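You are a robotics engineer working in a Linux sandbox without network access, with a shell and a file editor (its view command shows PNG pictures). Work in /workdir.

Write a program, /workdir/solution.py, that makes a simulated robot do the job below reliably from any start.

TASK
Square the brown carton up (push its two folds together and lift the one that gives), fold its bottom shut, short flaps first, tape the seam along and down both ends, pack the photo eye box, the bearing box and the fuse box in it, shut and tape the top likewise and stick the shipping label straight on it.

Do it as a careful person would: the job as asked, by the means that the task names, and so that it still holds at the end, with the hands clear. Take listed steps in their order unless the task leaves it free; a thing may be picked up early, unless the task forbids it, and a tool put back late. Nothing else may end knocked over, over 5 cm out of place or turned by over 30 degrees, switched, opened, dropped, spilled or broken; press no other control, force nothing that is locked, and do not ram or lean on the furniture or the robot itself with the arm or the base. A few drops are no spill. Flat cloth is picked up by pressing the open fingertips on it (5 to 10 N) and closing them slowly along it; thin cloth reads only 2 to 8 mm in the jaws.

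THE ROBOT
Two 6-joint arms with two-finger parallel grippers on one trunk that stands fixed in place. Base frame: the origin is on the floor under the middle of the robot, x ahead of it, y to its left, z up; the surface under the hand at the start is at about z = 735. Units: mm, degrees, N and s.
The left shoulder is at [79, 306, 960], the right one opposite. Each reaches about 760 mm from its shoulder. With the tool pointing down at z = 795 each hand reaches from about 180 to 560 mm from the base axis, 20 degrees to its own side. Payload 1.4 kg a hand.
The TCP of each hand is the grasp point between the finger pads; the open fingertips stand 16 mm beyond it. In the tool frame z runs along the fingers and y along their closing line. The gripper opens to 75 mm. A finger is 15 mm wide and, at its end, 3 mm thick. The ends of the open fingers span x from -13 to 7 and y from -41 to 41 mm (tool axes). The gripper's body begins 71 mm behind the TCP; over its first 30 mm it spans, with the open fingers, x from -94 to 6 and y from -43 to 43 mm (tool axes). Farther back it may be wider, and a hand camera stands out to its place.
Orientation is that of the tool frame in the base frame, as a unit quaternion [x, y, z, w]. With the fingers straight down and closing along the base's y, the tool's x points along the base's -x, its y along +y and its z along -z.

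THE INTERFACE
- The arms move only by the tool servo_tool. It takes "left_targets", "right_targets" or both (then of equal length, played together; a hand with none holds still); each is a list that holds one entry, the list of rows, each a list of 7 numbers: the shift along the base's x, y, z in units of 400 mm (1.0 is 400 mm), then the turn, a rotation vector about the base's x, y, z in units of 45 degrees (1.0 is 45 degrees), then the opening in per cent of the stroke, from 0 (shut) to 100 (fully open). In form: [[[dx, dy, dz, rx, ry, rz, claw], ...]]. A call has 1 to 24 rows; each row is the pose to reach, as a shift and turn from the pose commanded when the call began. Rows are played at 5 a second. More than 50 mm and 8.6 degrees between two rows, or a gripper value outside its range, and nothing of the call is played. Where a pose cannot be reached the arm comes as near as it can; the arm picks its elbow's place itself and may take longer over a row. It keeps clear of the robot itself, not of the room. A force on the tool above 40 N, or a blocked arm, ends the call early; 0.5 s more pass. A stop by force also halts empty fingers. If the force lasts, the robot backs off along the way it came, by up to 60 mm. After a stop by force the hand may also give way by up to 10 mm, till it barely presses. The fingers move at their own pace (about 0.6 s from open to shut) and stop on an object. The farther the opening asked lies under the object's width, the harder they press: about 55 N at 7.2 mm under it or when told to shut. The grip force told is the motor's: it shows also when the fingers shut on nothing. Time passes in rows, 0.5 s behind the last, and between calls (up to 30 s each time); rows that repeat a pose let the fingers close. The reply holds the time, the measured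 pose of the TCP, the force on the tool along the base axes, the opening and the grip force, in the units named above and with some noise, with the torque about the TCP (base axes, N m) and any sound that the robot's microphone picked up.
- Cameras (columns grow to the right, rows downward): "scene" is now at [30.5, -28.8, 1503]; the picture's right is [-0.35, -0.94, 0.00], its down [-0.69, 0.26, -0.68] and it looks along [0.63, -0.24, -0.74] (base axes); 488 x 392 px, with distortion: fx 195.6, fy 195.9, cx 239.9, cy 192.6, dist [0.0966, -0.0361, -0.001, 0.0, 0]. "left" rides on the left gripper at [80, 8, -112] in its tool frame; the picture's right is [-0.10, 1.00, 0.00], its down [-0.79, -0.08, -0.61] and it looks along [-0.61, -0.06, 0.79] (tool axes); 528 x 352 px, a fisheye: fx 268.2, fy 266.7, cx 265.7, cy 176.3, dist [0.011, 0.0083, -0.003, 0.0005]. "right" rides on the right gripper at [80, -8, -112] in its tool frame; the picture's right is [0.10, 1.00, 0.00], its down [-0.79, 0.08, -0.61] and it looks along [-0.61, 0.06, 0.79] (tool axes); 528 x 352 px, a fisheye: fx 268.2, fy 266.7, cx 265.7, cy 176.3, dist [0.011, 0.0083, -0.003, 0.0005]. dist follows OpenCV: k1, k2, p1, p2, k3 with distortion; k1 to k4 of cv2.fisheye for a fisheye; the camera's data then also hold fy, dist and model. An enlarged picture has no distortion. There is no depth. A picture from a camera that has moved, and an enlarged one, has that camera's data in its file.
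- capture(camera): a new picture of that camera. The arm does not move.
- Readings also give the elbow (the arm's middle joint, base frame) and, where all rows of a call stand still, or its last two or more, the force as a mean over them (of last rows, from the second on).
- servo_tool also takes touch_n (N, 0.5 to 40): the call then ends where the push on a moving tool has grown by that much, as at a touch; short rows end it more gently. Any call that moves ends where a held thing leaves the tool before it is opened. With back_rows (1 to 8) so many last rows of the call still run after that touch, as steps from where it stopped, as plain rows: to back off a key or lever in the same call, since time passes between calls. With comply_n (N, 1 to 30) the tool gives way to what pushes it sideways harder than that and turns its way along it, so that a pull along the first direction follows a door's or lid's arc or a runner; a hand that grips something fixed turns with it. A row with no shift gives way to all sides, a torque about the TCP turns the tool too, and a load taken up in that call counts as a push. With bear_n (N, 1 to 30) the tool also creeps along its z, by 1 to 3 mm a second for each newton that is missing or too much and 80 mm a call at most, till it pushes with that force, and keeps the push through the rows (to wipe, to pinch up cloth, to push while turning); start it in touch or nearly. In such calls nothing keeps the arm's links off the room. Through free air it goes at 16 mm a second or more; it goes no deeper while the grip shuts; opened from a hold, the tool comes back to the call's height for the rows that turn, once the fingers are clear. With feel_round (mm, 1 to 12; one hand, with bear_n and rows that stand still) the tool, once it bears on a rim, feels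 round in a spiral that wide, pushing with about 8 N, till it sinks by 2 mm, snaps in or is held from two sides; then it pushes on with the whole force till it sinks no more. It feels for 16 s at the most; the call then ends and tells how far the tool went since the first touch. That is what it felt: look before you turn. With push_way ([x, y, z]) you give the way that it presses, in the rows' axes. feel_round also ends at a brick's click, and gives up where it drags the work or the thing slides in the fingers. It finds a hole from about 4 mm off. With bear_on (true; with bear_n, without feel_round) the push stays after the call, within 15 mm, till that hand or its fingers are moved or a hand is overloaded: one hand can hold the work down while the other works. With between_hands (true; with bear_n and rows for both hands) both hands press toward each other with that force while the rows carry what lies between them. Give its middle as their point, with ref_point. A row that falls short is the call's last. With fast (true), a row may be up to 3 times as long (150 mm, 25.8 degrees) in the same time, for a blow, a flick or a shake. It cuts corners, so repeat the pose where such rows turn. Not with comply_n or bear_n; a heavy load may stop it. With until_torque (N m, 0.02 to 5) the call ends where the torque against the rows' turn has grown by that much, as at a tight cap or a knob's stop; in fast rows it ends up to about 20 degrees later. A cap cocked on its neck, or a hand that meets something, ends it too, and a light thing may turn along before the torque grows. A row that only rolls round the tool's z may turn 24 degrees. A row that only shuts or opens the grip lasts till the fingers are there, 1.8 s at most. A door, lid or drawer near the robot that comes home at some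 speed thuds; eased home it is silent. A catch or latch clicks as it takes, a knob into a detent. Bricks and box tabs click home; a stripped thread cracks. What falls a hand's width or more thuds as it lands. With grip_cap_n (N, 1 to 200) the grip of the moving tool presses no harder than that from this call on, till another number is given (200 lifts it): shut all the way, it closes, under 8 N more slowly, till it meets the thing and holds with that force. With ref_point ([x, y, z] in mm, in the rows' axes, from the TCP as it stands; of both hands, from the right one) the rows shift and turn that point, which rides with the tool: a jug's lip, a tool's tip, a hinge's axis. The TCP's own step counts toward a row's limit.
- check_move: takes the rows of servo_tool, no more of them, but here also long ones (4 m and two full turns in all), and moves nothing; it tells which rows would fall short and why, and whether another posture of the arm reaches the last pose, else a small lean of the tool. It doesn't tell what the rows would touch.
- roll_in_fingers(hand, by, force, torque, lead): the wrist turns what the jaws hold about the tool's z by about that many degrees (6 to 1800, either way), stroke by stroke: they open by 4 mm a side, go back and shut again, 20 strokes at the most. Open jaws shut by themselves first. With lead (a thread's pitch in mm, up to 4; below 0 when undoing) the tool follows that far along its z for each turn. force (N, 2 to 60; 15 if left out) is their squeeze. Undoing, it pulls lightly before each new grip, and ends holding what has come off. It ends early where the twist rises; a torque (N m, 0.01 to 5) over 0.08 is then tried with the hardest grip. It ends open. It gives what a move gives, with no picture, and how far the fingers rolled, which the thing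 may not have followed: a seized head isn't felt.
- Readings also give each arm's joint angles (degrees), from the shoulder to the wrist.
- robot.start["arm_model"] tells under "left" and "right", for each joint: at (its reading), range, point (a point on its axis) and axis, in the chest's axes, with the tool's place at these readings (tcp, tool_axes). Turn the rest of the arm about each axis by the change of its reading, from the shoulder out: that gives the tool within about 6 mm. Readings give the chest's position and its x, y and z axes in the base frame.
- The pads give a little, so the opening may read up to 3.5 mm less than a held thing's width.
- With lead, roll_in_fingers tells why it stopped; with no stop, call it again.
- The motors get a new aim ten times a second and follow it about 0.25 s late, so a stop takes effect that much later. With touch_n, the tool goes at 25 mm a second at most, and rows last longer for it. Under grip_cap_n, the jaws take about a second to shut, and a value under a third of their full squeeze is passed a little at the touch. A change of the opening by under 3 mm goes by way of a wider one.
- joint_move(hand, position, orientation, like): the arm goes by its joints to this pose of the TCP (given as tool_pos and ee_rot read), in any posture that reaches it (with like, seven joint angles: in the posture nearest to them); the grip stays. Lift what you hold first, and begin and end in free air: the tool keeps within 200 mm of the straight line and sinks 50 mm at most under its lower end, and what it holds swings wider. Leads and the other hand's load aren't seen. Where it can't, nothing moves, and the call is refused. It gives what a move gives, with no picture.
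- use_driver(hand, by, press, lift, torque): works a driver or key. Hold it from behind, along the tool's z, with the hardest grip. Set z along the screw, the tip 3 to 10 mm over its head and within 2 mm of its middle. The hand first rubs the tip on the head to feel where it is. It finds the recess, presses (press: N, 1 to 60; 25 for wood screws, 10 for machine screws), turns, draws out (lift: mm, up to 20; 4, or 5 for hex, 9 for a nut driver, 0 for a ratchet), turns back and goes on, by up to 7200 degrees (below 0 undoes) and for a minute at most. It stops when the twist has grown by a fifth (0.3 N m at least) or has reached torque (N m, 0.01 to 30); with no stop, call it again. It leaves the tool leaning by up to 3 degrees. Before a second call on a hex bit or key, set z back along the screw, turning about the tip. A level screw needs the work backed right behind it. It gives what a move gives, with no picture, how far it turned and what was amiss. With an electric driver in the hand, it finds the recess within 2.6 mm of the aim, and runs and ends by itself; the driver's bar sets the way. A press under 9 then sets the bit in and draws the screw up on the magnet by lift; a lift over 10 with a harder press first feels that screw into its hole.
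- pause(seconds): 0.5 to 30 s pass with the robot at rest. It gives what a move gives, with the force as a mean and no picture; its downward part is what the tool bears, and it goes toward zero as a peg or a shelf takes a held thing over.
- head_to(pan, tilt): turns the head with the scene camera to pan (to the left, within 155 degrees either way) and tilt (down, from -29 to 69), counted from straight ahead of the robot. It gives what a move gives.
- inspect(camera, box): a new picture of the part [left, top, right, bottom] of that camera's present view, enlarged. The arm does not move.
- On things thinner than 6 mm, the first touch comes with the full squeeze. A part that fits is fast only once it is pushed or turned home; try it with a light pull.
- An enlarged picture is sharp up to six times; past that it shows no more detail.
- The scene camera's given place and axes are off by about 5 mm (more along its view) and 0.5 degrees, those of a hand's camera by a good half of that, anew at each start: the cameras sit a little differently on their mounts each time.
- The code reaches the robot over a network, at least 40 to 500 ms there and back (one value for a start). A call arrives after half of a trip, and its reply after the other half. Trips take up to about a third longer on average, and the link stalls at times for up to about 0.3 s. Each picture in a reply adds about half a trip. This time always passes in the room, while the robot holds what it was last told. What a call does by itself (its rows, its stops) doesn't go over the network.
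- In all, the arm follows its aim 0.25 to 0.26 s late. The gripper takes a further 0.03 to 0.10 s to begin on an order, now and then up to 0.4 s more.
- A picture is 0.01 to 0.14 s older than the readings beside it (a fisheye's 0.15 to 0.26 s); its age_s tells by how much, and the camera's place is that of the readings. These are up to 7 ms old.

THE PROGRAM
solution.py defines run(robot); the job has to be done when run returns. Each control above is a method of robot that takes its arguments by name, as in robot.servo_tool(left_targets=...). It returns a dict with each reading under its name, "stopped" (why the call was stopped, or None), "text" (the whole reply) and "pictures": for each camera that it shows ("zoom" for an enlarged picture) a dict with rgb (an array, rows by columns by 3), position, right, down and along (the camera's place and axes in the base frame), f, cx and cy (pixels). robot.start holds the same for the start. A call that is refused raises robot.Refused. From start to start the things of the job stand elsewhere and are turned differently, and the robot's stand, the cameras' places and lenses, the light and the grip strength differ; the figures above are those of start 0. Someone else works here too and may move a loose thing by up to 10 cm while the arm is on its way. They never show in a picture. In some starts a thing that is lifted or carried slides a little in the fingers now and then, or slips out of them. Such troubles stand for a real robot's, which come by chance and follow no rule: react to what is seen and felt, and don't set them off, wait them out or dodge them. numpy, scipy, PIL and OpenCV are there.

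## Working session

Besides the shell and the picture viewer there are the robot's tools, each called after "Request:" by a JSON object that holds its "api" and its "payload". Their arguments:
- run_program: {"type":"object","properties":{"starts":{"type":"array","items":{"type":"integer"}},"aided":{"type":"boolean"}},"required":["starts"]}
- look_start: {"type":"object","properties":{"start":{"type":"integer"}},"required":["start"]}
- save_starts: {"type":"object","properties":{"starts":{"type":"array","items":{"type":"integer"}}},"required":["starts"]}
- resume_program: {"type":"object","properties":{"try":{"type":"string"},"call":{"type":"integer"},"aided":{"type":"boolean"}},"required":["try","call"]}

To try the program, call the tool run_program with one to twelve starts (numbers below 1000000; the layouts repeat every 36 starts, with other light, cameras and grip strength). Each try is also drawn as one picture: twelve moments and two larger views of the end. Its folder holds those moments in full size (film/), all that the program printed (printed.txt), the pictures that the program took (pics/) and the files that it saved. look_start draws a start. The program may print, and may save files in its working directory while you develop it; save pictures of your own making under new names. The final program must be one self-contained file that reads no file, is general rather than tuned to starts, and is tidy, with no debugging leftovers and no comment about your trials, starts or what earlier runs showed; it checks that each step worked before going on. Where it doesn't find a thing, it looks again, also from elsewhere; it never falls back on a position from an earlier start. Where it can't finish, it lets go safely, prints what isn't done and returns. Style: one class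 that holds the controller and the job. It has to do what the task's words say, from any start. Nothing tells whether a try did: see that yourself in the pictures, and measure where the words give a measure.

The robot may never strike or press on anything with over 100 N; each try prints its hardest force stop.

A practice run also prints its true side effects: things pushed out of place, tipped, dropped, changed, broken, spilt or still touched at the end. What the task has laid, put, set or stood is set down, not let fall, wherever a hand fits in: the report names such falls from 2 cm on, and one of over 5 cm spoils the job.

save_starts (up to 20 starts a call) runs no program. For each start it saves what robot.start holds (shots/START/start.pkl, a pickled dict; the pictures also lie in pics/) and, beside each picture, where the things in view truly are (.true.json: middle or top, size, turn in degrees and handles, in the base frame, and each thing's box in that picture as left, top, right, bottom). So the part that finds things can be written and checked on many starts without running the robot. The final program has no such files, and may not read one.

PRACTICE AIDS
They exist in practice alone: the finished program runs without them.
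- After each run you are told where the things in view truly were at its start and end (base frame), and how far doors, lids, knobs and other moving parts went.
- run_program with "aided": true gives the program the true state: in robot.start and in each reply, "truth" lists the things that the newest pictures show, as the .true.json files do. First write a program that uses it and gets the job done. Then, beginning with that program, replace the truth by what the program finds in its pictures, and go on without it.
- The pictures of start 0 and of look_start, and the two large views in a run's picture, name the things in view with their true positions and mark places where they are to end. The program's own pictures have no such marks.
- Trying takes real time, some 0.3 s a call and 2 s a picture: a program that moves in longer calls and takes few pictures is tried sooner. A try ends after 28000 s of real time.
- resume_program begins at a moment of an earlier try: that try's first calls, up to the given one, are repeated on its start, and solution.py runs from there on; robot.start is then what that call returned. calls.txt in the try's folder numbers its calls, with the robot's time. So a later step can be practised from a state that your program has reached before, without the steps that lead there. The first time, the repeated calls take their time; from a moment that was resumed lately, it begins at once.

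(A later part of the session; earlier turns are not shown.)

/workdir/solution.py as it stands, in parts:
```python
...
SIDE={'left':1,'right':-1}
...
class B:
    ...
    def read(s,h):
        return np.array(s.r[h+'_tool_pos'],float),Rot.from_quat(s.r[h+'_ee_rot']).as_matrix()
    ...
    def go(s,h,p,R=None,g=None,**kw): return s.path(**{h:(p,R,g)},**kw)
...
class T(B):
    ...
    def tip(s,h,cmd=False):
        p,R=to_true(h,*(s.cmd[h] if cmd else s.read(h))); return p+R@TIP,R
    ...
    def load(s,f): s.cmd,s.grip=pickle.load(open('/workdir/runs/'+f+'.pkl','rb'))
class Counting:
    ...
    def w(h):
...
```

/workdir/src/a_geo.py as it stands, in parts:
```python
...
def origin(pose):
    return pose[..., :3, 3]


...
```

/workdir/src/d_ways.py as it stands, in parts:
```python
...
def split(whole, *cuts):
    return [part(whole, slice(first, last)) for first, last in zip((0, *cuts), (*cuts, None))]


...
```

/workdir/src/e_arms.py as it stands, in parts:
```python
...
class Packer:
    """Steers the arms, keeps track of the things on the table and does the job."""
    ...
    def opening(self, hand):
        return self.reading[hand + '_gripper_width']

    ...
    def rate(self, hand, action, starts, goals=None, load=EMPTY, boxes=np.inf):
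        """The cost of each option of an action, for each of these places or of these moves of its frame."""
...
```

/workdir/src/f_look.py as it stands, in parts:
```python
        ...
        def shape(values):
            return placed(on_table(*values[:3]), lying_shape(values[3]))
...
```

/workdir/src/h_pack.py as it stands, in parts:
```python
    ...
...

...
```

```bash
            self.phase({pusher: plans[pusher]}, 4, 18, 0)
            self.shape = lying_shape(80)
        raise RuntimeError('the carton does not stay square')

    def stand_up(self):
        self.measure()
        self.middle = UPSIDE_DOWN
        self.tip_over(ACROSS, 113.4, 78.4, UPSIDE_DOWN, standing(UPSIDE_DOWN), self.needs(self.both(creasing, UPSIDE_DOWN)))

    def fold_short_flaps(self):
        self.measure()
        works = self.both(creasing, self.middle)
        self.facing(-90)
        self.bring(self.needs(works), -90, self.drag)
        plans = {hand: self.plan(hand, action) for hand, action in works}
        self.approach(plans)
        self.phase(plans, 1, 15, 15)
        self.phase(plans, 2, 20, 0)
        if self.measure(standing(self.middle, 90), standing(self.middle)):
            raise RuntimeError('the short flaps stay up')

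    def choose_gun_grip(self):
        def best(place):
            grips = [(cost, gun_grip(*style)) for cost, style in styles({35: 0, 42: 1, 27: 2, 47: 3}, {-45: 0, -65: 2, -90: 5})]
            action = [(cost, taking(shift(z=GUN_REST) @ grip, 52, 100)) for cost, grip in grips]
            return grips[self.rate('right', action, place).argmin()][1], self.plan('right', action, place)
        return self.without('tape gun', best)

    def tape_shut(self):
        """Folds the long flaps, holds them with the left hand and tapes them with the right."""
        self.measure()
        grip, _ = self.choose_gun_grip()
        seam, side = holding(self.middle)
        folds = self.both(folding, self.middle)
        works = folds + [('left', seam), ('left', side), ('right', taping(self.middle, grip), gun_load(grip))]
        if self.middle == UPSIDE_DOWN:
            works += self.both(tipping, shift(), 78.4, UPSIDE_DOWN, 113.4)
        self.facing(0)
        self.bring(self.needs(works), 10, self.drag)
        self.stand_back(PARKED, ['right'])
        self.refind('tape gun')

        plans = {hand: self.plan(hand, action) for hand, action in folds}
        seam, side = self.plan('left', seam), self.plan('left', side)
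        self.approach(plans)
        self.phase(plans, 1, 10, 2)
        self.reading = self.robot.pause(seconds=8.)
        if max(self.tip(hand)[2, 3] for hand in SIDE) > plans['left'][1].poses[-1, 2, 3] + 14:
            raise RuntimeError('the long flaps do not shut')
        self.shape = standing(self.middle, 90, 90)
        self.follow({'left': chain([plans['left'][2], seam[0]])}, 15, 2)
        self.phase({'right': plans['right']}, 2, 22, 0)

        grip = self.take_gun()
        tape = self.plan('right', taping(self.middle, grip), load=self.loads['right'])
        self.approach({'right': tape})
        self.heard = ''
        self.roll(tape[1], seam[0])
        self.follow({'left': chain([seam[1], side[0]])}, 15)
        self.roll(tape[2], side[0])
        early, self.heard = 'snap' in self.heard, ''
        for k in range(len(tape[3].poses)):
            if 'snap' not in self.heard:
                self.roll(part(tape[3], [k]), side[0])
        cut = 'snap' in self.heard
        self.follow({'right': tape[4], 'left': side[1]}, 20)
        self.stand_back(hands=['left'])
        self.set_down('right', *self.returns['right'])
        if early or not cut:
            raise RuntimeError('the tape was not cut at the end of its way')
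        self.measure()

    def take_gun(self):
        grip, pick = self.choose_gun_grip()
        self.grasp('right', 'tape gun', pick, gun_load(grip), 22, FIRM)
        return grip

    def roll(self, tape, hold):
        """The gun follows a way while the left hand holds the carton against it."""
        forces = hold.forces[-1] - .8 * tape.forces * (1, 1, 0)
        self.follow({'right': tape, 'left': way(hold.poses[-1], hold.widths[-1], forces)}, 11)

    def turn_upright(self):
        """Two quarter turns, over a short wall."""
        on_end = placed(shift(z=113.4) @ turn(Y, 90), carton_shape(upper=[90] * 4))
        self.facing(0)
        self.retry(self.tip_over, shift(), 78.4, UPSIDE_DOWN, 113.4, on_end, self.needs(self.both(tipping, shift(), 78.4, 113.4, UPRIGHT)))
        self.retry(self.tip_over, shift(), 78.4, 113.4, UPRIGHT, standing(UPRIGHT), lambda places, boxes: 0)
        self.middle = UPRIGHT

E
cat > src/h_pack.py <<'E'
    def packing_options(self, name):
        """For each hand and grip that fit in the carton: both, the packing and the picking."""
        grips = [box_grip(name, lean, x) for lean in (0, 12, -12, 22, -22) for x in (0, 12, -12)]
        options = [(grip, packing(name, grip)) for grip in grips]
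        options = sorted((option for option in options if option[1]), key=lambda option: min(cost for cost, _ in option[1]))
        return [(hand, grip, action, [option for option in picking(name, grip) if option[0] < 5])
                for hand in SIDE for grip, action in options[:6]]

    def pick_costs(self, name, options):
        carton = self.blocks(['carton'])
        return self.without(name, lambda place: np.array([self.rate(hand, self.beside(carton, place, pick), place).min()
                                                          for hand, _, _, pick in options]))

    def place_for_packing(self):
        self.measure()
        options = {name: self.packing_options(name) for name in BOXES}
        picks = {name: np.minimum(self.pick_costs(name, options[name]), 10) for name in BOXES}

        def needs(places, boxes):
            return sum(np.min([self.effort([(hand, action)], places, boxes=0) + pick
                               for (hand, _, action, _), pick in zip(options[name], picks[name])], 0) for name in BOXES)
        self.bring(needs, self.facing(-40)[2], self.drag)

    def pack(self, name):
        """Packs a box; one that no hand can take straight to the carton is first laid within reach."""
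        options = self.packing_options(name)
        for _ in range(3):
            self.measure()
            self.refind(name)
            packs = np.array([self.effort([(hand, action)], self.places['carton']) for hand, _, action, _ in options])
            costs = packs + self.pick_costs(name, options)
            if costs.min() < packs.min() + 16:
                break
            hand, _, _, pick = options[packs.argmin()]
            self.shift_box(name, lambda spots: self.effort([(hand, pick)], spots))
        else:
            raise RuntimeError(f'the {name} is out of reach')
        hand, grip, action, pick = options[costs.argmin()]
        carton = self.blocks(['carton'])
        pick = self.without(name, lambda place: self.plan(hand, self.beside(carton, place, pick), place))
        self.grasp(hand, name, pick, box_load(name, grip), BOXES[name][1][1], GENTLE)
        self.set_down(hand, name, self.plan(hand, action))

    def stick_label(self):
        self.measure()
        self.refind('label')
        top = UPRIGHT + HALF_HEIGHTS[0] + BOARD
        grips = [(cost, hand, label_grip(*style)) for hand in SIDE
                 for cost, style in styles({0: 0, 20: .5, -20: .5, 38: 1.5, -38: 1.5, 52: 4, -52: 4}, {90: 0, -90: 0})]
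        picks = self.without('label', lambda place: [cost + self.effort([(hand, peeling(grip))], place) for cost, hand, grip in grips])
        options = []
        for k, side in itertools.product(np.argsort(picks)[:8], (30, -30)):
            _, hand, grip = grips[k]
            frame = shift(0, side, top)
            stick = sticking(frame, grip)
            options.append((picks[k], hand, grip, stick, dabbing(frame, stick[0][1][3].poses[0])))

        def costs(places, boxes):
            return np.array([pick + self.effort([(hand, stick), (OTHER[hand], dab)], places) for pick, hand, _, stick, dab in options])
        self.facing(0)
        self.bring(lambda places, boxes: costs(places, boxes).min(0), 0, self.slide)
        _, hand, grip, stick, dab = options[costs(self.places['carton'], 0).argmin()]
        pick = self.without('label', lambda place: self.plan(hand, peeling(grip), place))
        stick, dab = {hand: self.plan(hand, stick)}, {OTHER[hand]: self.plan(OTHER[hand], dab)}
        self.approach({hand: pick})
        self.follow({hand: pick[1]}, 10, 2)
        self.follow({hand: pick[2]}, hold=5)
        self.follow({hand: pick[3]}, 7)
        self.approach(stick)
        self.phase(stick, 1, 6, 2)
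        self.approach(dab)
        self.phase(stick, 2, 6, 2)
        self.phase(stick, 3, hold=3)
        self.phase(stick, 4, 8)
        self.stand_back(hands=[hand])
        self.phase(dab, 1)
        self.measure()

    def steps(self):
        shut = [('fold the short flaps', self.fold_short_flaps), ('fold the long flaps and tape the seam', self.tape_shut)]
        return [('find the things', self.survey), ('locate the hands', self.calibrate), ('square the carton up', self.square_up),
                ('stand it bottom up', self.stand_up), *((f'{name} of the bottom', step) for name, step in shut),
                ('turn it upright', self.turn_upright), ('bring it within reach', self.place_for_packing),
                *((f'pack the {name}', lambda name=name: self.pack(name)) for name in BOXES),
                *((f'{name} of the top', step) for name, step in shut), ('stick the label on', self.stick_label)]

    def run(self):
        steps = self.steps()
        try:
            while steps:
                self.retry(steps[0][1])
                del steps[0]
            self.stand_back()
        except (RuntimeError, self.robot.Refused) as trouble:
            print(f'Stopped: {trouble}. Not done:', '; '.join(name for name, _ in steps))
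            self.let_go()


def run(robot):
    Packer(robot).run()
E
sed -i "s/self.places, self.shape, self.corner = {}, SHAPES\['carton'\], FLAT/self.places, self.shape, self.corner, self.middle, self.pusher = {}, SHAPES['carton'], FLAT, UPSIDE_DOWN, None/" src/e_arms.py
sed -i "s/leaving(lift.poses\[::-1\].tolist() + \[shut.poses\[0\]\]/leaving(np.concatenate([lift.poses[::-1], shut.poses])/" src/g_job.py
cat > dev.py <<'E'
import glob,json,pickle,time,sys,os
os.environ.setdefault('OMP_NUM_THREADS','1'); os.environ.setdefault('OPENBLAS_NUM_THREADS','1')
_all=f'/tmp/all_{os.getpid()}.py'
open(_all,'w').write(''.join(open(f).read() for f in sorted(glob.glob('/workdir/src/*.py'))))
exec(compile(open(_all).read(),_all,'exec'))
np.set_printoptions(precision=1,suppress=True,linewidth=200)
def load(f):
    c=json.load(open(f[:-4]+'.json')); c['rgb']=cv2.imread(f)[...,::-1].copy(); return c
def draw(view,shape,im=None,col=(0,255,0),s=1):
    if im is None: im=cv2.resize(np.ascontiguousarray(view['rgb'][...,::-1]),None,fx=s,fy=s,interpolation=cv2.INTER_CUBIC)
    for c,V in shape:
        r=(project(view,outline(view,V,10)@V)+.5)*s-.5
        cv2.polylines(im,[np.round(r*16).astype(np.int32)],True,col,1,cv2.LINE_AA,4)
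    return im
def tile(ims,cols,f='v/m.png'):
    h=max(i.shape[0] for i in ims);w=max(i.shape[1] for i in ims)
    ims=[np.pad(i,((0,h-i.shape[0]),(0,w-i.shape[1]),(0,0))) for i in ims]; ims+=[ims[0]*0]*(-len(ims)%cols)
    cv2.imwrite(f,np.vstack([np.hstack(ims[i:i+cols]) for i in range(0,len(ims),cols)]))
def tp(t,dyaw=0): return np.array([*t['centre'][:2],t['yaw']+dyaw])
E
cat > sim.py <<'E'
"""Offline planning test: perfect perception, kinematic arms."""
from dev import *
LAY=pickle.load(open('/workdir/layouts.pkl','rb'))
FIX={6:dict(edges=(324,400)),10:dict(edges=(224,420)),9:{'tape gun':(450,-520,0)},28:{'tape gun':(440,-536,10)},24:{'tape gun':(520,-500,12)},35:{'tape gun':(500,-620,12)},
     4:{'tape gun':(615,-610,20)},1:{'leaflet':(652,-434,1)}}
class Fake:
    class Refused(Exception): pass
    def __init__(s,n): s.start=pickle.load(open(f'/workdir/shots/{n}/start.pkl','rb'))
    def pause(s,**k): return s.start
class Sim(Packer):
    def __init__(s,n,verbose):
        super().__init__(Fake(n)); s.n=n; s.rows=0; s.log=[]; s.verbose=verbose; s.bent=False; s.worst=0
        for h in SIDE: s.errors[h][[3,6]]=3,12
    def say(s,t): s.log.append(t)
    def survey(s):
        P=dict(LAY[s.n],**FIX.get(s.n,{})); s.near,s.left=P.pop('edges'); s.places={k:np.array(v,float) for k,v in P.items()}
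    def calibrate(s): s.say('views %d %d'%tuple(len(np.unique(s.view_points(h),axis=0)) for h in SIDE))
    def refind(s,name): pass
    def confirm(s,hand,name): s.expect=22 if name=='tape gun' else BOXES[name][1][1]; return s.places[name]
    def fit_arm(s,h): pass
    def measure(s,*shapes):
        s.stand_back()
        if shapes: s.shape=shapes[0]
        return 0
    def measure_corner(s):
        s.stand_back()
        if s.pusher: s.corner=90; s.shape=lying_shape(90)
    def drag(s,g): s.expect=3; super().drag(g); s.say('drag %s'%s.places['carton'].round())
    def slide(s,g): super().slide(g); s.say('slide %s'%s.places['carton'].round())
    def shift_box(s,n,d): super().shift_box(n,d); s.say('BOX %s %s'%(n[:5],s.places[n].round()))
    def tip_over(s,*a): super().tip_over(*a); s.say('tip %s'%s.places['carton'].round())
    def opening(s,h): return s.expect
    def tip(s,h): return s.last[h]
    last={}
    def follow(s,ways,*a,**k):
        for h,w in ways.items(): s.last[h]=w.poses[-1]
        super().follow(ways,*a,**k)
    def roll(s,t,h):
        super().roll(t,h)
        if len(t.poses)==1: s.heard+='snap'
    def drive(s,routes,step=36,hold=0):
        for h,r in routes.items(): s.command[h]=r[-1]
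        s.rows+=max(map(len,routes.values()))+hold+3
    def travel(s,goals):
        if not s.verbose>1: return s.drive({h:g[None] for h,g in goals.items()})
        super().travel(goals)
    def plan(s,hand,action,start=None,goal=None,load=EMPTY):
        c=s.rate(hand,action,s.places['carton'] if start is None else start,goal,load); s.worst=max(s.worst,c.min())
        s.say('%s%.0f'%(hand[0],c.min())+('!' if c.min()>20 else ''))
        return super().plan(hand,action,start,goal,load)
    def retry(s,work,*a,**k): return work(*a)
    def go(s,upto=99):
        for name,step in s.steps()[:upto]:
            t=time.time(); s.log=[]
            try: step()
            except RuntimeError as e:
                print(s.n,'FAIL',name,e,*s.log); return
            if s.verbose or any('!' in x for x in s.log): print(f'{s.n:2d} {name[:22]:22s} {time.time()-t:4.1f}s',*s.log,flush=True)
        print(s.n,'done worst %.0f rows'%s.worst,s.rows,flush=True)
if __name__=='__main__':
    for n in eval(sys.argv[1]): Sim(n,int(sys.argv[2])).go(int(sys.argv[3]) if len(sys.argv)>3 else 99)
E
time python sim.py "[28]" 2
```

```text
28 find the things         0.0s
28 locate the hands        0.0s views 8 8
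28 square the carton up    9.6s l0 r0 slide [369. -85. -90.] l1 r1
28 stand it bottom up      1.6s l0 r0 tip [369. -85. -90.]
28 fold the short flaps o  1.1s l0 r0
28 fold the long flaps an  5.5s r0 r1 drag [374. -85.  11.] l0 r1 l0 l0 r0 r0
28 turn it upright         3.0s l0 r0 tip [374. -85.  11.] l0 r0 tip [374. -85.  11.]
28 bring it within reach   6.7s
28 pack the photo eye box  1.2s l29! l29! l32! l32! l0 BOX photo [364. 106. -53.] r1 r2
28 pack the bearing box    0.4s l1 l1
28 pack the fuse box       0.3s l0 l1
28 fold the short flaps o  2.0s r0 drag [ 375.  -86. -120.] l0 r0
28 fold the long flaps an  2.7s r0 r0 drag [395. -79.  17.] l0 r1 l0 l0 r0 r1
28 stick the label on     27.8s r0 r2 l0
28 done worst 32 rows 1900
real	1m2.892s
user	0m57.114s
sys	0m4.299s
```

```bash
cd /workdir; mv mk.sh mk_old.sh; cat > harness.py <<'E'


# ======== development harness
import pickle, time, traceback
np.set_printoptions(precision=1, suppress=True, linewidth=200)
class Counting:
    def __init__(s, robot, n): s.robot = robot; s.n = n; s.start = robot.start; s.Refused = robot.Refused; s.truth = {}; s.now = []; s.t = 0
    def __getattr__(s, k):
        f = getattr(s.robot, k)
        def g(**a):
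            s.n += 1
            try: r = f(**a)
            except s.Refused as e: LOG(f'REFUSED {k} {e}'); raise
            s.t = r.get('time_s', s.t)
            if r.get('stopped'): LOG(f'STOP {k} {r["stopped"]}')
            if r.get('heard'): LOG(f'heard {r["heard"]}')
            if 'out of reach' in r.get('text', ''): LOG('REACH ' + r['text'][-400:])
            if k in ('inspect', 'capture'): s.now = r.get('truth') or []; s.truth.update({t['name']: t for t in s.now})
            return r
        return g
def LOG(t):
    with open('log.txt', 'a') as f: f.write(f'{C.n:4d} {C.t:4.0f} {time.process_time():4.0f} {t}\n')
def traced(name, after=None, before=None):
    f = getattr(Packer, name)
    def g(s, *a, **k):
        if before: LOG(f'{name} {before(s, *a, **k)}')
        r = f(s, *a, **k)
        if after:
            t = after(s, r, *a, **k)
            if t: LOG(f'{name}: {t}')
        return r
    setattr(Packer, name, g)
def angles():
    o = [''.join(w[0] for w in t['name'].split()[2:]).replace('bw', 'Bw') + f"={t['now']:.0f}" for t in C.now if 'now' in t]
    o += [f"{t['name'][:7]}{[round(v) for v in t['centre']]}y{t['yaw']:.0f}t{t['tilt']}" for t in C.now if t['name'] in ('brown carton', 'shipping label', *BOXES)]
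    return ' '.join(sorted(o))
TRUE = {'carton': 'brown carton', 'label': 'shipping label', 'tape gun': 'red tape gun', 'leaflet': 'carton leaflet'}
def versus(s, n):
    t = C.truth.get(TRUE.get(n, n)); return f"{n} {s.places.get(n)} true {t and (t['centre'], t['yaw'], t['tilt'])}"
traced('survey', lambda s, r: f'edges {s.near} {s.left}\n' + '\n'.join('      ' + versus(s, n) for n in s.places))
traced('fit_arm', lambda s, r, h: f'{h} {len(s.sightings[h])} {s.errors[h]}')
traced('measure', lambda s, r, *a: f"{r} {s.places['carton']} {angles()}")
traced('match_carton', lambda s, r, *a: f'{r[0]} {r[1]:.2f}')
traced('measure_corner', lambda s, r: f"{s.corner:.1f} {s.places['carton']} {angles()}")
traced('refind', lambda s, r, n: versus(s, n))
traced('confirm', lambda s, r, h, n: f'{r - s.places[n]}')
traced('follow', lambda s, r, ways, *a, **k: ' | '.join(f"{h[0]} {origin(w.poses[-1]).round()} e{(origin(s.tip(h)) - origin(w.poses[-1])).round()} F{w.forces[-1].round()} w{s.opening(h):.0f}" for h, w in ways.items()))
for _n in ('slide', 'drag'): traced(_n, before=lambda s, g: f"{s.places['carton']} -> {g}")
traced('shift_box', lambda s, r, n, d: f'{n} {s.places[n]}')
traced('let_go', before=lambda s: traceback.format_exc(limit=-1).strip().split('\n')[-1])
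_plan = Packer.plan
def plan(s, hand, action, start=None, goal=None, load=EMPTY):
    c = s.rate(hand, action, s.places['carton'] if start is None else start, goal, load); LOG(f'plan {hand} cost {c.min():.1f} option {c.argmin()}')
    return _plan(s, hand, action, start, goal, load)
Packer.plan = plan
def run(robot):
    global C
    C = Counting(robot, RESUME[1] if RESUME else 0); first = 0
    if RESUME:
        job = Packer.__new__(Packer); first, state = pickle.load(open(f'/workdir/runs/{RESUME[0]}/state_{RESUME[1]}.pkl', 'rb')); job.__dict__.update(state, robot=C)
    else: job = Packer(C)
    todo = job.steps()
    def wrapped(k, name, step):
        def g():
            state = {a: v for a, v in job.__dict__.items() if a not in ('robot', 'steps')}
            if state['scene']: state['scene'] = {a: v for a, v in state['scene'].items() if a not in ('rgb', 'chroma', 'tints')}
            state['reading'] = {a: v for a, v in state['reading'].items() if a != 'pictures'}
            pickle.dump((k, state), open(f'state_{C.n}.pkl', 'wb')); LOG(f'==== {k} {name}'); step()
        return g
    job.steps = lambda: [(n, wrapped(k, n, f)) for k, (n, f) in enumerate(todo)][first:UPTO]
    try: job.run()
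    except Exception: LOG(traceback.format_exc()); print(traceback.format_exc()[-600:])
    LOG('end')
E
cat > mk.sh <<'E'
#!/bin/bash
# mk.sh [upto] [try call]  -> development build;  mk.sh final -> clean build
if [ "$1" = final ]; then cat src/*.py > solution.py; exit; fi
R=None; [ -n "$2" ] && R="('$2', $3)"
(echo "import os; os.environ['OPENBLAS_NUM_THREADS']='1'"; cat src/*.py; echo "UPTO, RESUME = ${1:-99}, $R"; cat harness.py; [ -n "$X" ] && cat $X) > solution.py; python -m py_compile solution.py && echo built
E
chmod +x mk.sh; ./mk.sh; (for i in $(seq 1 200); do ps -eo pcpu,rss,args --sort=-pcpu | head -4 | cut -c1-110; free -m | sed -n 2p; sleep 20; done > /tmp/mon.txt 2>&1 &) ; echo ok
```

```text
built
ok
```

Request:
{"api": "run_program", "payload": {"starts": [28,22,30,25], "aided": true}}

```text
start 28: the program ran to its end; ended at 0 s after 0 calls; force stops 0; side effects: none; picture: runs/037_start28/film.png
truly, at the start (base frame, mm): brown carton middle [411.0, -125.0, 737.0], turned -90.0 degrees; photo eye box middle [493.0, 99.0, 754.0], turned -95.0 degrees; brown carton inside top [366.0, -125.0, 813.0], turned -90.0 degrees; bearing box middle [540.0, 239.0, 750.0], turned 59.0 degrees; fuse box middle [364.0, 247.0, 748.0], turned 115.0 degrees; shipping label middle [586.0, 125.0, 810.0], turned -90.0 degrees; brown carton left bottom flap middle [326.0, -90.0, 743.0], turned to 0.0 degrees (shut 90.0, open 0.0); brown carton front bottom flap middle [322.0, -125.0, 737.0], turned to 0.0 degrees (shut 90.0, open 0.0); brown carton left wall middle [411.0, -90.0, 743.0], turned to 2.0 degrees (shut 90.0, open 0.0); brown carton back bottom flap middle [322.0, -275.0, 746.0], turned to 0.0 degrees (shut 90.0, open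 0.0); brown carton left top flap middle [496.0, -90.0, 743.0], turned to 0.0 degrees (shut 90.0, open 0.0); brown carton back wall middle [411.0, -275.0, 746.0], turned to 178.0 degrees (shut 90.0, open 0.0); brown carton front top flap middle [500.0, -125.0, 737.0], turned to 0.0 degrees (shut 90.0, open 0.0); brown carton back top flap middle [500.0, -275.0, 746.0], turned to 0.0 degrees (shut 90.0, open 0.0); label feeder middle [612.0, 125.0, 772.0], turned -90.0 degrees
truly, at the end (base frame, mm): brown carton middle [411.0, -125.0, 737.0], turned -90.0 degrees; photo eye box middle [493.0, 99.0, 754.0], turned -95.0 degrees; brown carton inside top [366.0, -125.0, 813.0], turned -90.0 degrees; bearing box middle [540.0, 239.0, 750.0], turned 59.0 degrees; fuse box middle [364.0, 247.0, 748.0], turned 115.0 degrees; shipping label middle [586.0, 125.0, 810.0], turned -90.0 degrees; brown carton left bottom flap middle [326.0, -90.0, 743.0], turned to 0.0 degrees (shut 90.0, open 0.0); brown carton front bottom flap middle [322.0, -125.0, 737.0], turned to 0.0 degrees (shut 90.0, open 0.0); brown carton left wall middle [411.0, -90.0, 743.0], turned to 2.0 degrees (shut 90.0, open 0.0); brown carton back bottom flap middle [322.0, -275.0, 746.0], turned to 0.0 degrees (shut 90.0, open 0.0); brown carton left top flap middle [496.0, -90.0, 743.0], turned to 0.0 degrees (shut 90.0, open 0.0); brown carton back wall middle [411.0, -275.0, 746.0], turned to 178.0 degrees (shut 90.0, open 0.0); brown carton front top flap middle [500.0, -125.0, 737.0], turned to 0.0 degrees (shut 90.0, open 0.0); brown carton back top flap middle [500.0, -275.0, 746.0], turned to 0.0 degrees (shut 90.0, open 0.0); label feeder middle [612.0, 125.0, 772.0], turned -90.0 degrees
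truly, parts that move: brown carton left bottom flap turns from 90 (shut) to 0 (open) degrees: 0 at the start, 0 to 0 on the way, 0 at the end; brown carton front bottom flap turns from 90 (shut) to 0 (open) degrees: 0 at the start, 0 to 0 on the way, 0 at the end; brown carton left wall turns from 90 (shut) to 0 (open) degrees: 2 at the start, 2 to 2 on the way, 2 at the end; brown carton back bottom flap turns from 90 (shut) to 0 (open) degrees: 0 at the start, 0 to 0 on the way, 0 at the end; brown carton left top flap turns from 90 (shut) to 0 (open) degrees: 0 at the start, 0 to 0 on the way, 0 at the end; brown carton back wall turns from 90 (shut) to 0 (open) degrees: 178 at the start, 178 to 178 on the way, 178 at the end; brown carton front top flap turns from 90 (shut) to 0 (open) degrees: 0 at the start, 0 to 0 on the way, 0 at the end; brown carton back top flap turns from 90 (shut) to 0 (open) degrees: 0 at the start, 0 to 0 on the way, 0 at the end
Traceback (most recent call last):
  File "solution.py", line 1740, in run
    try: job.run()
         ~~~~~~~^^
  File "solution.py", line 1659, in run
    self.retry(steps[0][1])
    ~~~~~~~~~~^^^^^^^^^^^^^
  File "solution.py", line 1262, in retry
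    return work(*arguments)
  File "solution.py", line 1737, in g
    pickle.dump((k, state), open(f'state_{C.n}.pkl', 'wb')); LOG(f'==== {k} {name}'); step()
    ~~~~~~~~~~~^^^^^^^^^^^^^^^^^^^^^^^^^^^^^^^^^^^^^^^^^^^^
_pickle.PicklingError: Can't pickle <class '<run_path>.Load'>: import of module '<run_path>' failed

start 22: the program ran to its end; ended at 0 s after 0 calls; force stops 0; side effects: none; picture: runs/037_start22/film.png
truly, at the start (base frame, mm): photo eye box middle [320.0, 56.0, 754.0], turned -78.0 degrees; brown carton inside top [378.0, -142.0, 813.0], turned -109.0 degrees; bearing box middle [420.0, 108.0, 750.0], turned -25.0 degrees; fuse box middle [374.0, 234.0, 748.0], turned -131.0 degrees; shipping label middle [603.0, 56.0, 810.0], turned -71.0 degrees; brown carton front bottom flap middle [336.0, -128.0, 737.0], turned to 0.0 degrees (shut 90.0, open 0.0); brown carton left bottom flap middle [351.0, -96.0, 743.0], turned to 0.0 degrees (shut 90.0, open 0.0); brown carton left wall middle [432.0, -123.0, 743.0], turned to 2.0 degrees (shut 90.0, open 0.0); brown carton back bottom flap middle [289.0, -270.0, 746.0], turned to 0.0 degrees (shut 90.0, open 0.0); brown carton back wall middle [373.0, -298.0, 746.0], turned to 178.0 degrees (shut 90.0, open 0.0); brown carton front top flap middle [505.0, -184.0, 737.0], turned to 0.0 degrees (shut 90.0, open 0.0); brown carton left top flap middle [512.0, -150.0, 743.0], turned to 0.0 degrees (shut 90.0, open 0.0); brown carton back top flap middle [457.0, -326.0, 746.0], turned to 0.0 degrees (shut 90.0, open 0.0); label feeder middle [627.0, 65.0, 772.0], turned -71.0 degrees; red tape gun middle [495.0, -509.0, 764.0], turned -4.0 degrees
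truly, at the end (base frame, mm): photo eye box middle [320.0, 56.0, 754.0], turned -78.0 degrees; brown carton inside top [378.0, -142.0, 813.0], turned -109.0 degrees; bearing box middle [420.0, 108.0, 750.0], turned -25.0 degrees; fuse box middle [374.0, 234.0, 748.0], turned -131.0 degrees; shipping label middle [603.0, 56.0, 810.0], turned -71.0 degrees; brown carton front bottom flap middle [336.0, -128.0, 737.0], turned to 0.0 degrees (shut 90.0, open 0.0); brown carton left bottom flap middle [351.0, -96.0, 743.0], turned to 0.0 degrees (shut 90.0, open 0.0); brown carton left wall middle [432.0, -123.0, 743.0], turned to 2.0 degrees (shut 90.0, open 0.0); brown carton back bottom flap middle [289.0, -270.0, 746.0], turned to 0.0 degrees (shut 90.0, open 0.0); brown carton back wall middle [373.0, -298.0, 746.0], turned to 178.0 degrees (shut 90.0, open 0.0); brown carton front top flap middle [505.0, -184.0, 737.0], turned to 0.0 degrees (shut 90.0, open 0.0); brown carton left top flap middle [512.0, -150.0, 743.0], turned to 0.0 degrees (shut 90.0, open 0.0); brown carton back top flap middle [457.0, -326.0, 746.0], turned to 0.0 degrees (shut 90.0, open 0.0); label feeder middle [627.0, 65.0, 772.0], turned -71.0 degrees; red tape gun middle [495.0, -509.0, 764.0], turned -4.0 degrees
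truly, parts that move: brown carton front bottom flap turns from 90 (shut) to 0 (open) degrees: 0 at the start, 0 to 0 on the way, 0 at the end; brown carton left bottom flap turns from 90 (shut) to 0 (open) degrees: 0 at the start, 0 to 0 on the way, 0 at the end; brown carton left wall turns from 90 (shut) to 0 (open) degrees: 2 at the start, 2 to 2 on the way, 2 at the end; brown carton back bottom flap turns from 90 (shut) to 0 (open) degrees: 0 at the start, 0 to 0 on the way, 0 at the end; brown carton back wall turns from 90 (shut) to 0 (open) degrees: 178 at the start, 178 to 178 on the way, 178 at the end; brown carton front top flap turns from 90 (shut) to 0 (open) degrees: 0 at the start, 0 to 0 on the way, 0 at the end; brown carton left top flap turns from 90 (shut) to 0 (open) degrees: 0 at the start, 0 to 0 on the way, 0 at the end; brown carton back top flap turns from 90 (shut) to 0 (open) degrees: 0 at the start, 0 to 0 on the way, 0 at the end
Traceback (most recent call last):
  File "solution.py", line 1740, in run
    try: job.run()
         ~~~~~~~^^
  File "solution.py", line 1659, in run
    self.retry(steps[0][1])
    ~~~~~~~~~~^^^^^^^^^^^^^
  File "solution.py", line 1262, in retry
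    return work(*arguments)
  File "solution.py", line 1737, in g
    pickle.dump((k, state), open(f'state_{C.n}.pkl', 'wb')); LOG(f'==== {k} {name}'); step()
    ~~~~~~~~~~~^^^^^^^^^^^^^^^^^^^^^^^^^^^^^^^^^^^^^^^^^^^^
_pickle.PicklingError: Can't pickle <class '<run_path>.Load'>: import of module '<run_path>' failed

start 30: the program ran to its end; ended at 0 s after 0 calls; force stops 0; side effects: none; picture: runs/037_start30/film.png
truly, at the start (base frame, mm): brown carton middle [511.0, -175.0, 737.0], turned -90.0 degrees; photo eye box middle [393.0, 127.0, 754.0], turned -2.0 degrees; brown carton inside top [466.0, -175.0, 813.0], turned -90.0 degrees; bearing box middle [473.0, 216.0, 750.0], turned -81.0 degrees; fuse box middle [506.0, 34.0, 748.0], turned -103.0 degrees; shipping label middle [686.0, 75.0, 810.0], turned -90.0 degrees; brown carton left bottom flap middle [426.0, -140.0, 743.0], turned to 0.0 degrees (shut 90.0, open 0.0); brown carton front bottom flap middle [422.0, -175.0, 737.0], turned to 0.0 degrees (shut 90.0, open 0.0); brown carton left wall middle [511.0, -140.0, 743.0], turned to 2.0 degrees (shut 90.0, open 0.0); brown carton back bottom flap middle [422.0, -325.0, 746.0], turned to 0.0 degrees (shut 90.0, open 0.0); brown carton back wall middle [511.0, -325.0, 746.0], turned to 178.0 degrees (shut 90.0, open 0.0); brown carton left top flap middle [596.0, -140.0, 743.0], turned to 0.0 degrees (shut 90.0, open 0.0); brown carton front top flap middle [600.0, -175.0, 737.0], turned to 0.0 degrees (shut 90.0, open 0.0); brown carton back top flap middle [600.0, -325.0, 746.0], turned to 0.0 degrees (shut 90.0, open 0.0)
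truly, at the end (base frame, mm): brown carton middle [511.0, -175.0, 737.0], turned -90.0 degrees; photo eye box middle [393.0, 127.0, 754.0], turned -2.0 degrees; brown carton inside top [466.0, -175.0, 813.0], turned -90.0 degrees; bearing box middle [473.0, 216.0, 750.0], turned -81.0 degrees; fuse box middle [506.0, 34.0, 748.0], turned -103.0 degrees; shipping label middle [686.0, 75.0, 810.0], turned -90.0 degrees; brown carton left bottom flap middle [426.0, -140.0, 743.0], turned to 0.0 degrees (shut 90.0, open 0.0); brown carton front bottom flap middle [422.0, -175.0, 737.0], turned to 0.0 degrees (shut 90.0, open 0.0); brown carton left wall middle [511.0, -140.0, 743.0], turned to 2.0 degrees (shut 90.0, open 0.0); brown carton back bottom flap middle [422.0, -325.0, 746.0], turned to 0.0 degrees (shut 90.0, open 0.0); brown carton back wall middle [511.0, -325.0, 746.0], turned to 178.0 degrees (shut 90.0, open 0.0); brown carton left top flap middle [596.0, -140.0, 743.0], turned to 0.0 degrees (shut 90.0, open 0.0); brown carton front top flap middle [600.0, -175.0, 737.0], turned to 0.0 degrees (shut 90.0, open 0.0); brown carton back top flap middle [600.0, -325.0, 746.0], turned to 0.0 degrees (shut 90.0, open 0.0)
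truly, parts that move: brown carton left bottom flap turns from 90 (shut) to 0 (open) degrees: 0 at the start, 0 to 0 on the way, 0 at the end; brown carton front bottom flap turns from 90 (shut) to 0 (open) degrees: 0 at the start, 0 to 0 on the way, 0 at the end; brown carton left wall turns from 90 (shut) to 0 (open) degrees: 2 at the start, 2 to 2 on the way, 2 at the end; brown carton back bottom flap turns from 90 (shut) to 0 (open) degrees: 0 at the start, 0 to 0 on the way, 0 at the end; brown carton back wall turns from 90 (shut) to 0 (open) degrees: 178 at the start, 178 to 178 on the way, 178 at the end; brown carton left top flap turns from 90 (shut) to 0 (open) degrees: 0 at the start, 0 to 0 on the way, 0 at the end; brown carton front top flap turns from 90 (shut) to 0 (open) degrees: 0 at the start, 0 to 0 on the way, 0 at the end; brown carton back top flap turns from 90 (shut) to 0 (open) degrees: 0 at the start, 0 to 0 on the way, 0 at the end
Traceback (most recent call last):
  File "solution.py", line 1740, in run
    try: job.run()
         ~~~~~~~^^
  File "solution.py", line 1659, in run
    self.retry(steps[0][1])
    ~~~~~~~~~~^^^^^^^^^^^^^
  File "solution.py", line 1262, in retry
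    return work(*arguments)
  File "solution.py", line 1737, in g
    pickle.dump((k, state), open(f'state_{C.n}.pkl', 'wb')); LOG(f'==== {k} {name}'); step()
    ~~~~~~~~~~~^^^^^^^^^^^^^^^^^^^^^^^^^^^^^^^^^^^^^^^^^^^^
_pickle.PicklingError: Can't pickle <class '<run_path>.Load'>: import of module '<run_path>' failed

start 25: the program ran to its end; ended at 0 s after 0 calls; force stops 0; side effects: none; picture: runs/037_start25/film.png
truly, at the start (base frame, mm): brown carton middle [337.0, -215.0, 737.0], turned -75.0 degrees; photo eye box middle [271.0, -4.0, 754.0], turned -93.0 degrees; brown carton inside top [294.0, -227.0, 813.0], turned -75.0 degrees; bearing box middle [435.0, -9.0, 750.0], turned -81.0 degrees; fuse box middle [394.0, 181.0, 748.0], turned -23.0 degrees; shipping label middle [562.0, 113.0, 810.0], turned -102.0 degrees; brown carton left wall middle [328.0, -181.0, 743.0], turned to 2.0 degrees (shut 90.0, open 0.0); brown carton left bottom flap middle [246.0, -203.0, 743.0], turned to 0.0 degrees (shut 90.0, open 0.0); brown carton front bottom flap middle [251.0, -238.0, 737.0], turned to 0.0 degrees (shut 90.0, open 0.0); brown carton left top flap middle [410.0, -159.0, 743.0], turned to 0.0 degrees (shut 90.0, open 0.0); brown carton back wall middle [375.0, -360.0, 746.0], turned to 178.0 degrees (shut 90.0, open 0.0); brown carton front top flap middle [423.0, -192.0, 737.0], turned to 0.0 degrees (shut 90.0, open 0.0); brown carton back bottom flap middle [289.0, -383.0, 746.0], turned to 0.0 degrees (shut 90.0, open 0.0); brown carton back top flap middle [461.0, -337.0, 746.0], turned to 0.0 degrees (shut 90.0, open 0.0); red tape gun middle [442.0, -557.0, 764.0], turned 15.0 degrees; label feeder middle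 [587.0, 108.0, 772.0], turned -102.0 degrees
truly, at the end (base frame, mm): brown carton middle [337.0, -215.0, 737.0], turned -75.0 degrees; photo eye box middle [271.0, -4.0, 754.0], turned -93.0 degrees; brown carton inside top [294.0, -227.0, 813.0], turned -75.0 degrees; bearing box middle [435.0, -9.0, 750.0], turned -81.0 degrees; fuse box middle [394.0, 181.0, 748.0], turned -23.0 degrees; shipping label middle [562.0, 113.0, 810.0], turned -102.0 degrees; brown carton left wall middle [328.0, -181.0, 743.0], turned to 2.0 degrees (shut 90.0, open 0.0); brown carton left bottom flap middle [246.0, -203.0, 743.0], turned to 0.0 degrees (shut 90.0, open 0.0); brown carton front bottom flap middle [251.0, -238.0, 737.0], turned to 0.0 degrees (shut 90.0, open 0.0); brown carton left top flap middle [410.0, -159.0, 743.0], turned to 0.0 degrees (shut 90.0, open 0.0); brown carton back wall middle [375.0, -360.0, 746.0], turned to 178.0 degrees (shut 90.0, open 0.0); brown carton front top flap middle [423.0, -192.0, 737.0], turned to 0.0 degrees (shut 90.0, open 0.0); brown carton back bottom flap middle [289.0, -383.0, 746.0], turned to 0.0 degrees (shut 90.0, open 0.0); brown carton back top flap middle [461.0, -337.0, 746.0], turned to 0.0 degrees (shut 90.0, open 0.0); red tape gun middle [442.0, -557.0, 764.0], turned 15.0 degrees; label feeder middle [587.0, 108.0, 772.0], turned -102.0 degrees
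truly, parts that move: brown carton left wall turns from 90 (shut) to 0 (open) degrees: 2 at the start, 2 to 2 on the way, 2 at the end; brown carton left bottom flap turns from 90 (shut) to 0 (open) degrees: 0 at the start, 0 to 0 on the way, 0 at the end; brown carton front bottom flap turns from 90 (shut) to 0 (open) degrees: 0 at the start, 0 to 0 on the way, 0 at the end; brown carton left top flap turns from 90 (shut) to 0 (open) degrees: 0 at the start, 0 to 0 on the way, 0 at the end; brown carton back wall turns from 90 (shut) to 0 (open) degrees: 178 at the start, 178 to 178 on the way, 178 at the end; brown carton front top flap turns from 90 (shut) to 0 (open) degrees: 0 at the start, 0 to 0 on the way, 0 at the end; brown carton back bottom flap turns from 90 (shut) to 0 (open) degrees: 0 at the start, 0 to 0 on the way, 0 at the end; brown carton back top flap turns from 90 (shut) to 0 (open) degrees: 0 at the start, 0 to 0 on the way, 0 at the end
Traceback (most recent call last):
  File "solution.py", line 1740, in run
    try: job.run()
         ~~~~~~~^^
  File "solution.py", line 1659, in run
    self.retry(steps[0][1])
    ~~~~~~~~~~^^^^^^^^^^^^^
  File "solution.py", line 1262, in retry
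    return work(*arguments)
  File "solution.py", line 1737, in g
    pickle.dump((k, state), open(f'state_{C.n}.pkl', 'wb')); LOG(f'==== {k} {name}'); step()
    ~~~~~~~~~~~^^^^^^^^^^^^^^^^^^^^^^^^^^^^^^^^^^^^^^^^^^^^
_pickle.PicklingError: Can't pickle <class '<run_path>.Load'>: import of module '<run_path>' failed
```

```bash
cd /workdir; wc -l src/* solution.py; python - <<'E'
s=open('harness.py').read()
s=s.replace("job.__dict__.update(state, robot=C)","job.__dict__.update(state, robot=C, loads=dict.fromkeys(SIDE, EMPTY), returns={})")
s=s.replace("if a not in ('robot', 'steps')}","if a not in ('robot', 'steps', 'loads', 'returns')}")
open('harness.py','w').write(s)
E
cat > smoke.py <<'E'
"""Runs the built solution against stored survey pictures as far as they go."""
import runpy,os,pickle,numpy as np,glob,json,cv2
from scipy.spatial.transform import Rotation as Rot
import dry
L=pickle.load(open('/workdir/runs/036_start21/log.pkl','rb'))
class F(dry.Fake):
    def servo_tool(s,**k):
        for h in('left','right'):
            if h+'_targets' in k:
                r=np.array([[0]*7]+k[h+'_targets'][0]); assert len(r)<=25 and r[:,6].min()>=0 and r[:,6].max()<=100
                assert np.linalg.norm(np.diff(r[:,:3],axis=0),axis=1).max()*400<50
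                R=Rot.from_rotvec(r[:,3:6]*45,degrees=True); assert np.degrees((R[1:]*R[:-1].inv()).magnitude()).max()<8.6
        return dict(super().servo_tool(**k),stopped=None,text='')
    def capture(s,camera): return dict(s.d,pictures={camera:L['scene'] if camera=='scene' else [v for v in L['hand'] if v['h']==camera][0]['cam']})
    def inspect(s,camera,box):
        M=L['scene']; d=np.array(M['along'])+(np.array(M['right'])*((box[0]+box[2])/2-M['cx'])+np.array(M['down'])*((box[1]+box[3])/2-M['cy']))/M['f']; d/=np.linalg.norm(d)
        def ax(v):
            a=np.array(v['along'])+(np.array(v['right'])*(v['rgb'].shape[1]/2-v['cx'])+np.array(v['down'])*(v['rgb'].shape[0]/2-v['cy']))/v['f']; return a/np.linalg.norm(a)
        return dict(s.d,pictures={'zoom':max(L['views']+list(L['close'].values()),key=lambda v:ax(v)@d)})
os.makedirs('/tmp/dry',exist_ok=True); os.chdir('/tmp/dry'); os.system('rm -f log.txt')
runpy.run_path('/workdir/solution.py')['run'](F(21)); print(open('log.txt').read())
E
./mk.sh; time python smoke.py | cut -c1-200 | head -50
```

```text
   153 src/a_geo.py
   186 src/b_see.py
   141 src/c_shapes.py
   373 src/d_ways.py
   224 src/e_arms.py
   177 src/f_look.py
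   313 src/g_job.py
   100 src/h_pack.py
  1742 solution.py
  3409 total
built
Stopped: not found: fuse box. Not done: find the things; locate the hands; square the carton up; stand it bottom up; fold the short flaps of the bottom; fold the long flaps and tape the seam of the bo
   0    0    1 ==== 0 find the things
  27    0    3 let_go RuntimeError: not found: fuse box
  28    0    3 follow: l [ 122.  533. 1019.] e[-0. -0. -0.] F[0. 0. 0.] w75
  29    0    3 follow: r [  81. -540. 1019.] e[-0.  0. -0.] F[0. 0. 0.] w75
  30    0    3 ==== 0 find the things
  57    0    5 let_go RuntimeError: not found: fuse box
  58    0    5 follow: l [ 122.  533. 1019.] e[-0. -0. -0.] F[0. 0. 0.] w75
  59    0    5 follow: r [  81. -540. 1019.] e[-0.  0. -0.] F[0. 0. 0.] w75
  60    0    5 ==== 0 find the things
  87    0    7 let_go RuntimeError: not found: fuse box
  88    0    7 follow: l [ 122.  533. 1019.] e[-0. -0. -0.] F[0. 0. 0.] w75
  89    0    7 follow: r [  81. -540. 1019.] e[-0.  0. -0.] F[0. 0. 0.] w75
  90    0    7 end

real	0m6.804s
user	0m6.585s
sys	0m0.407s
```

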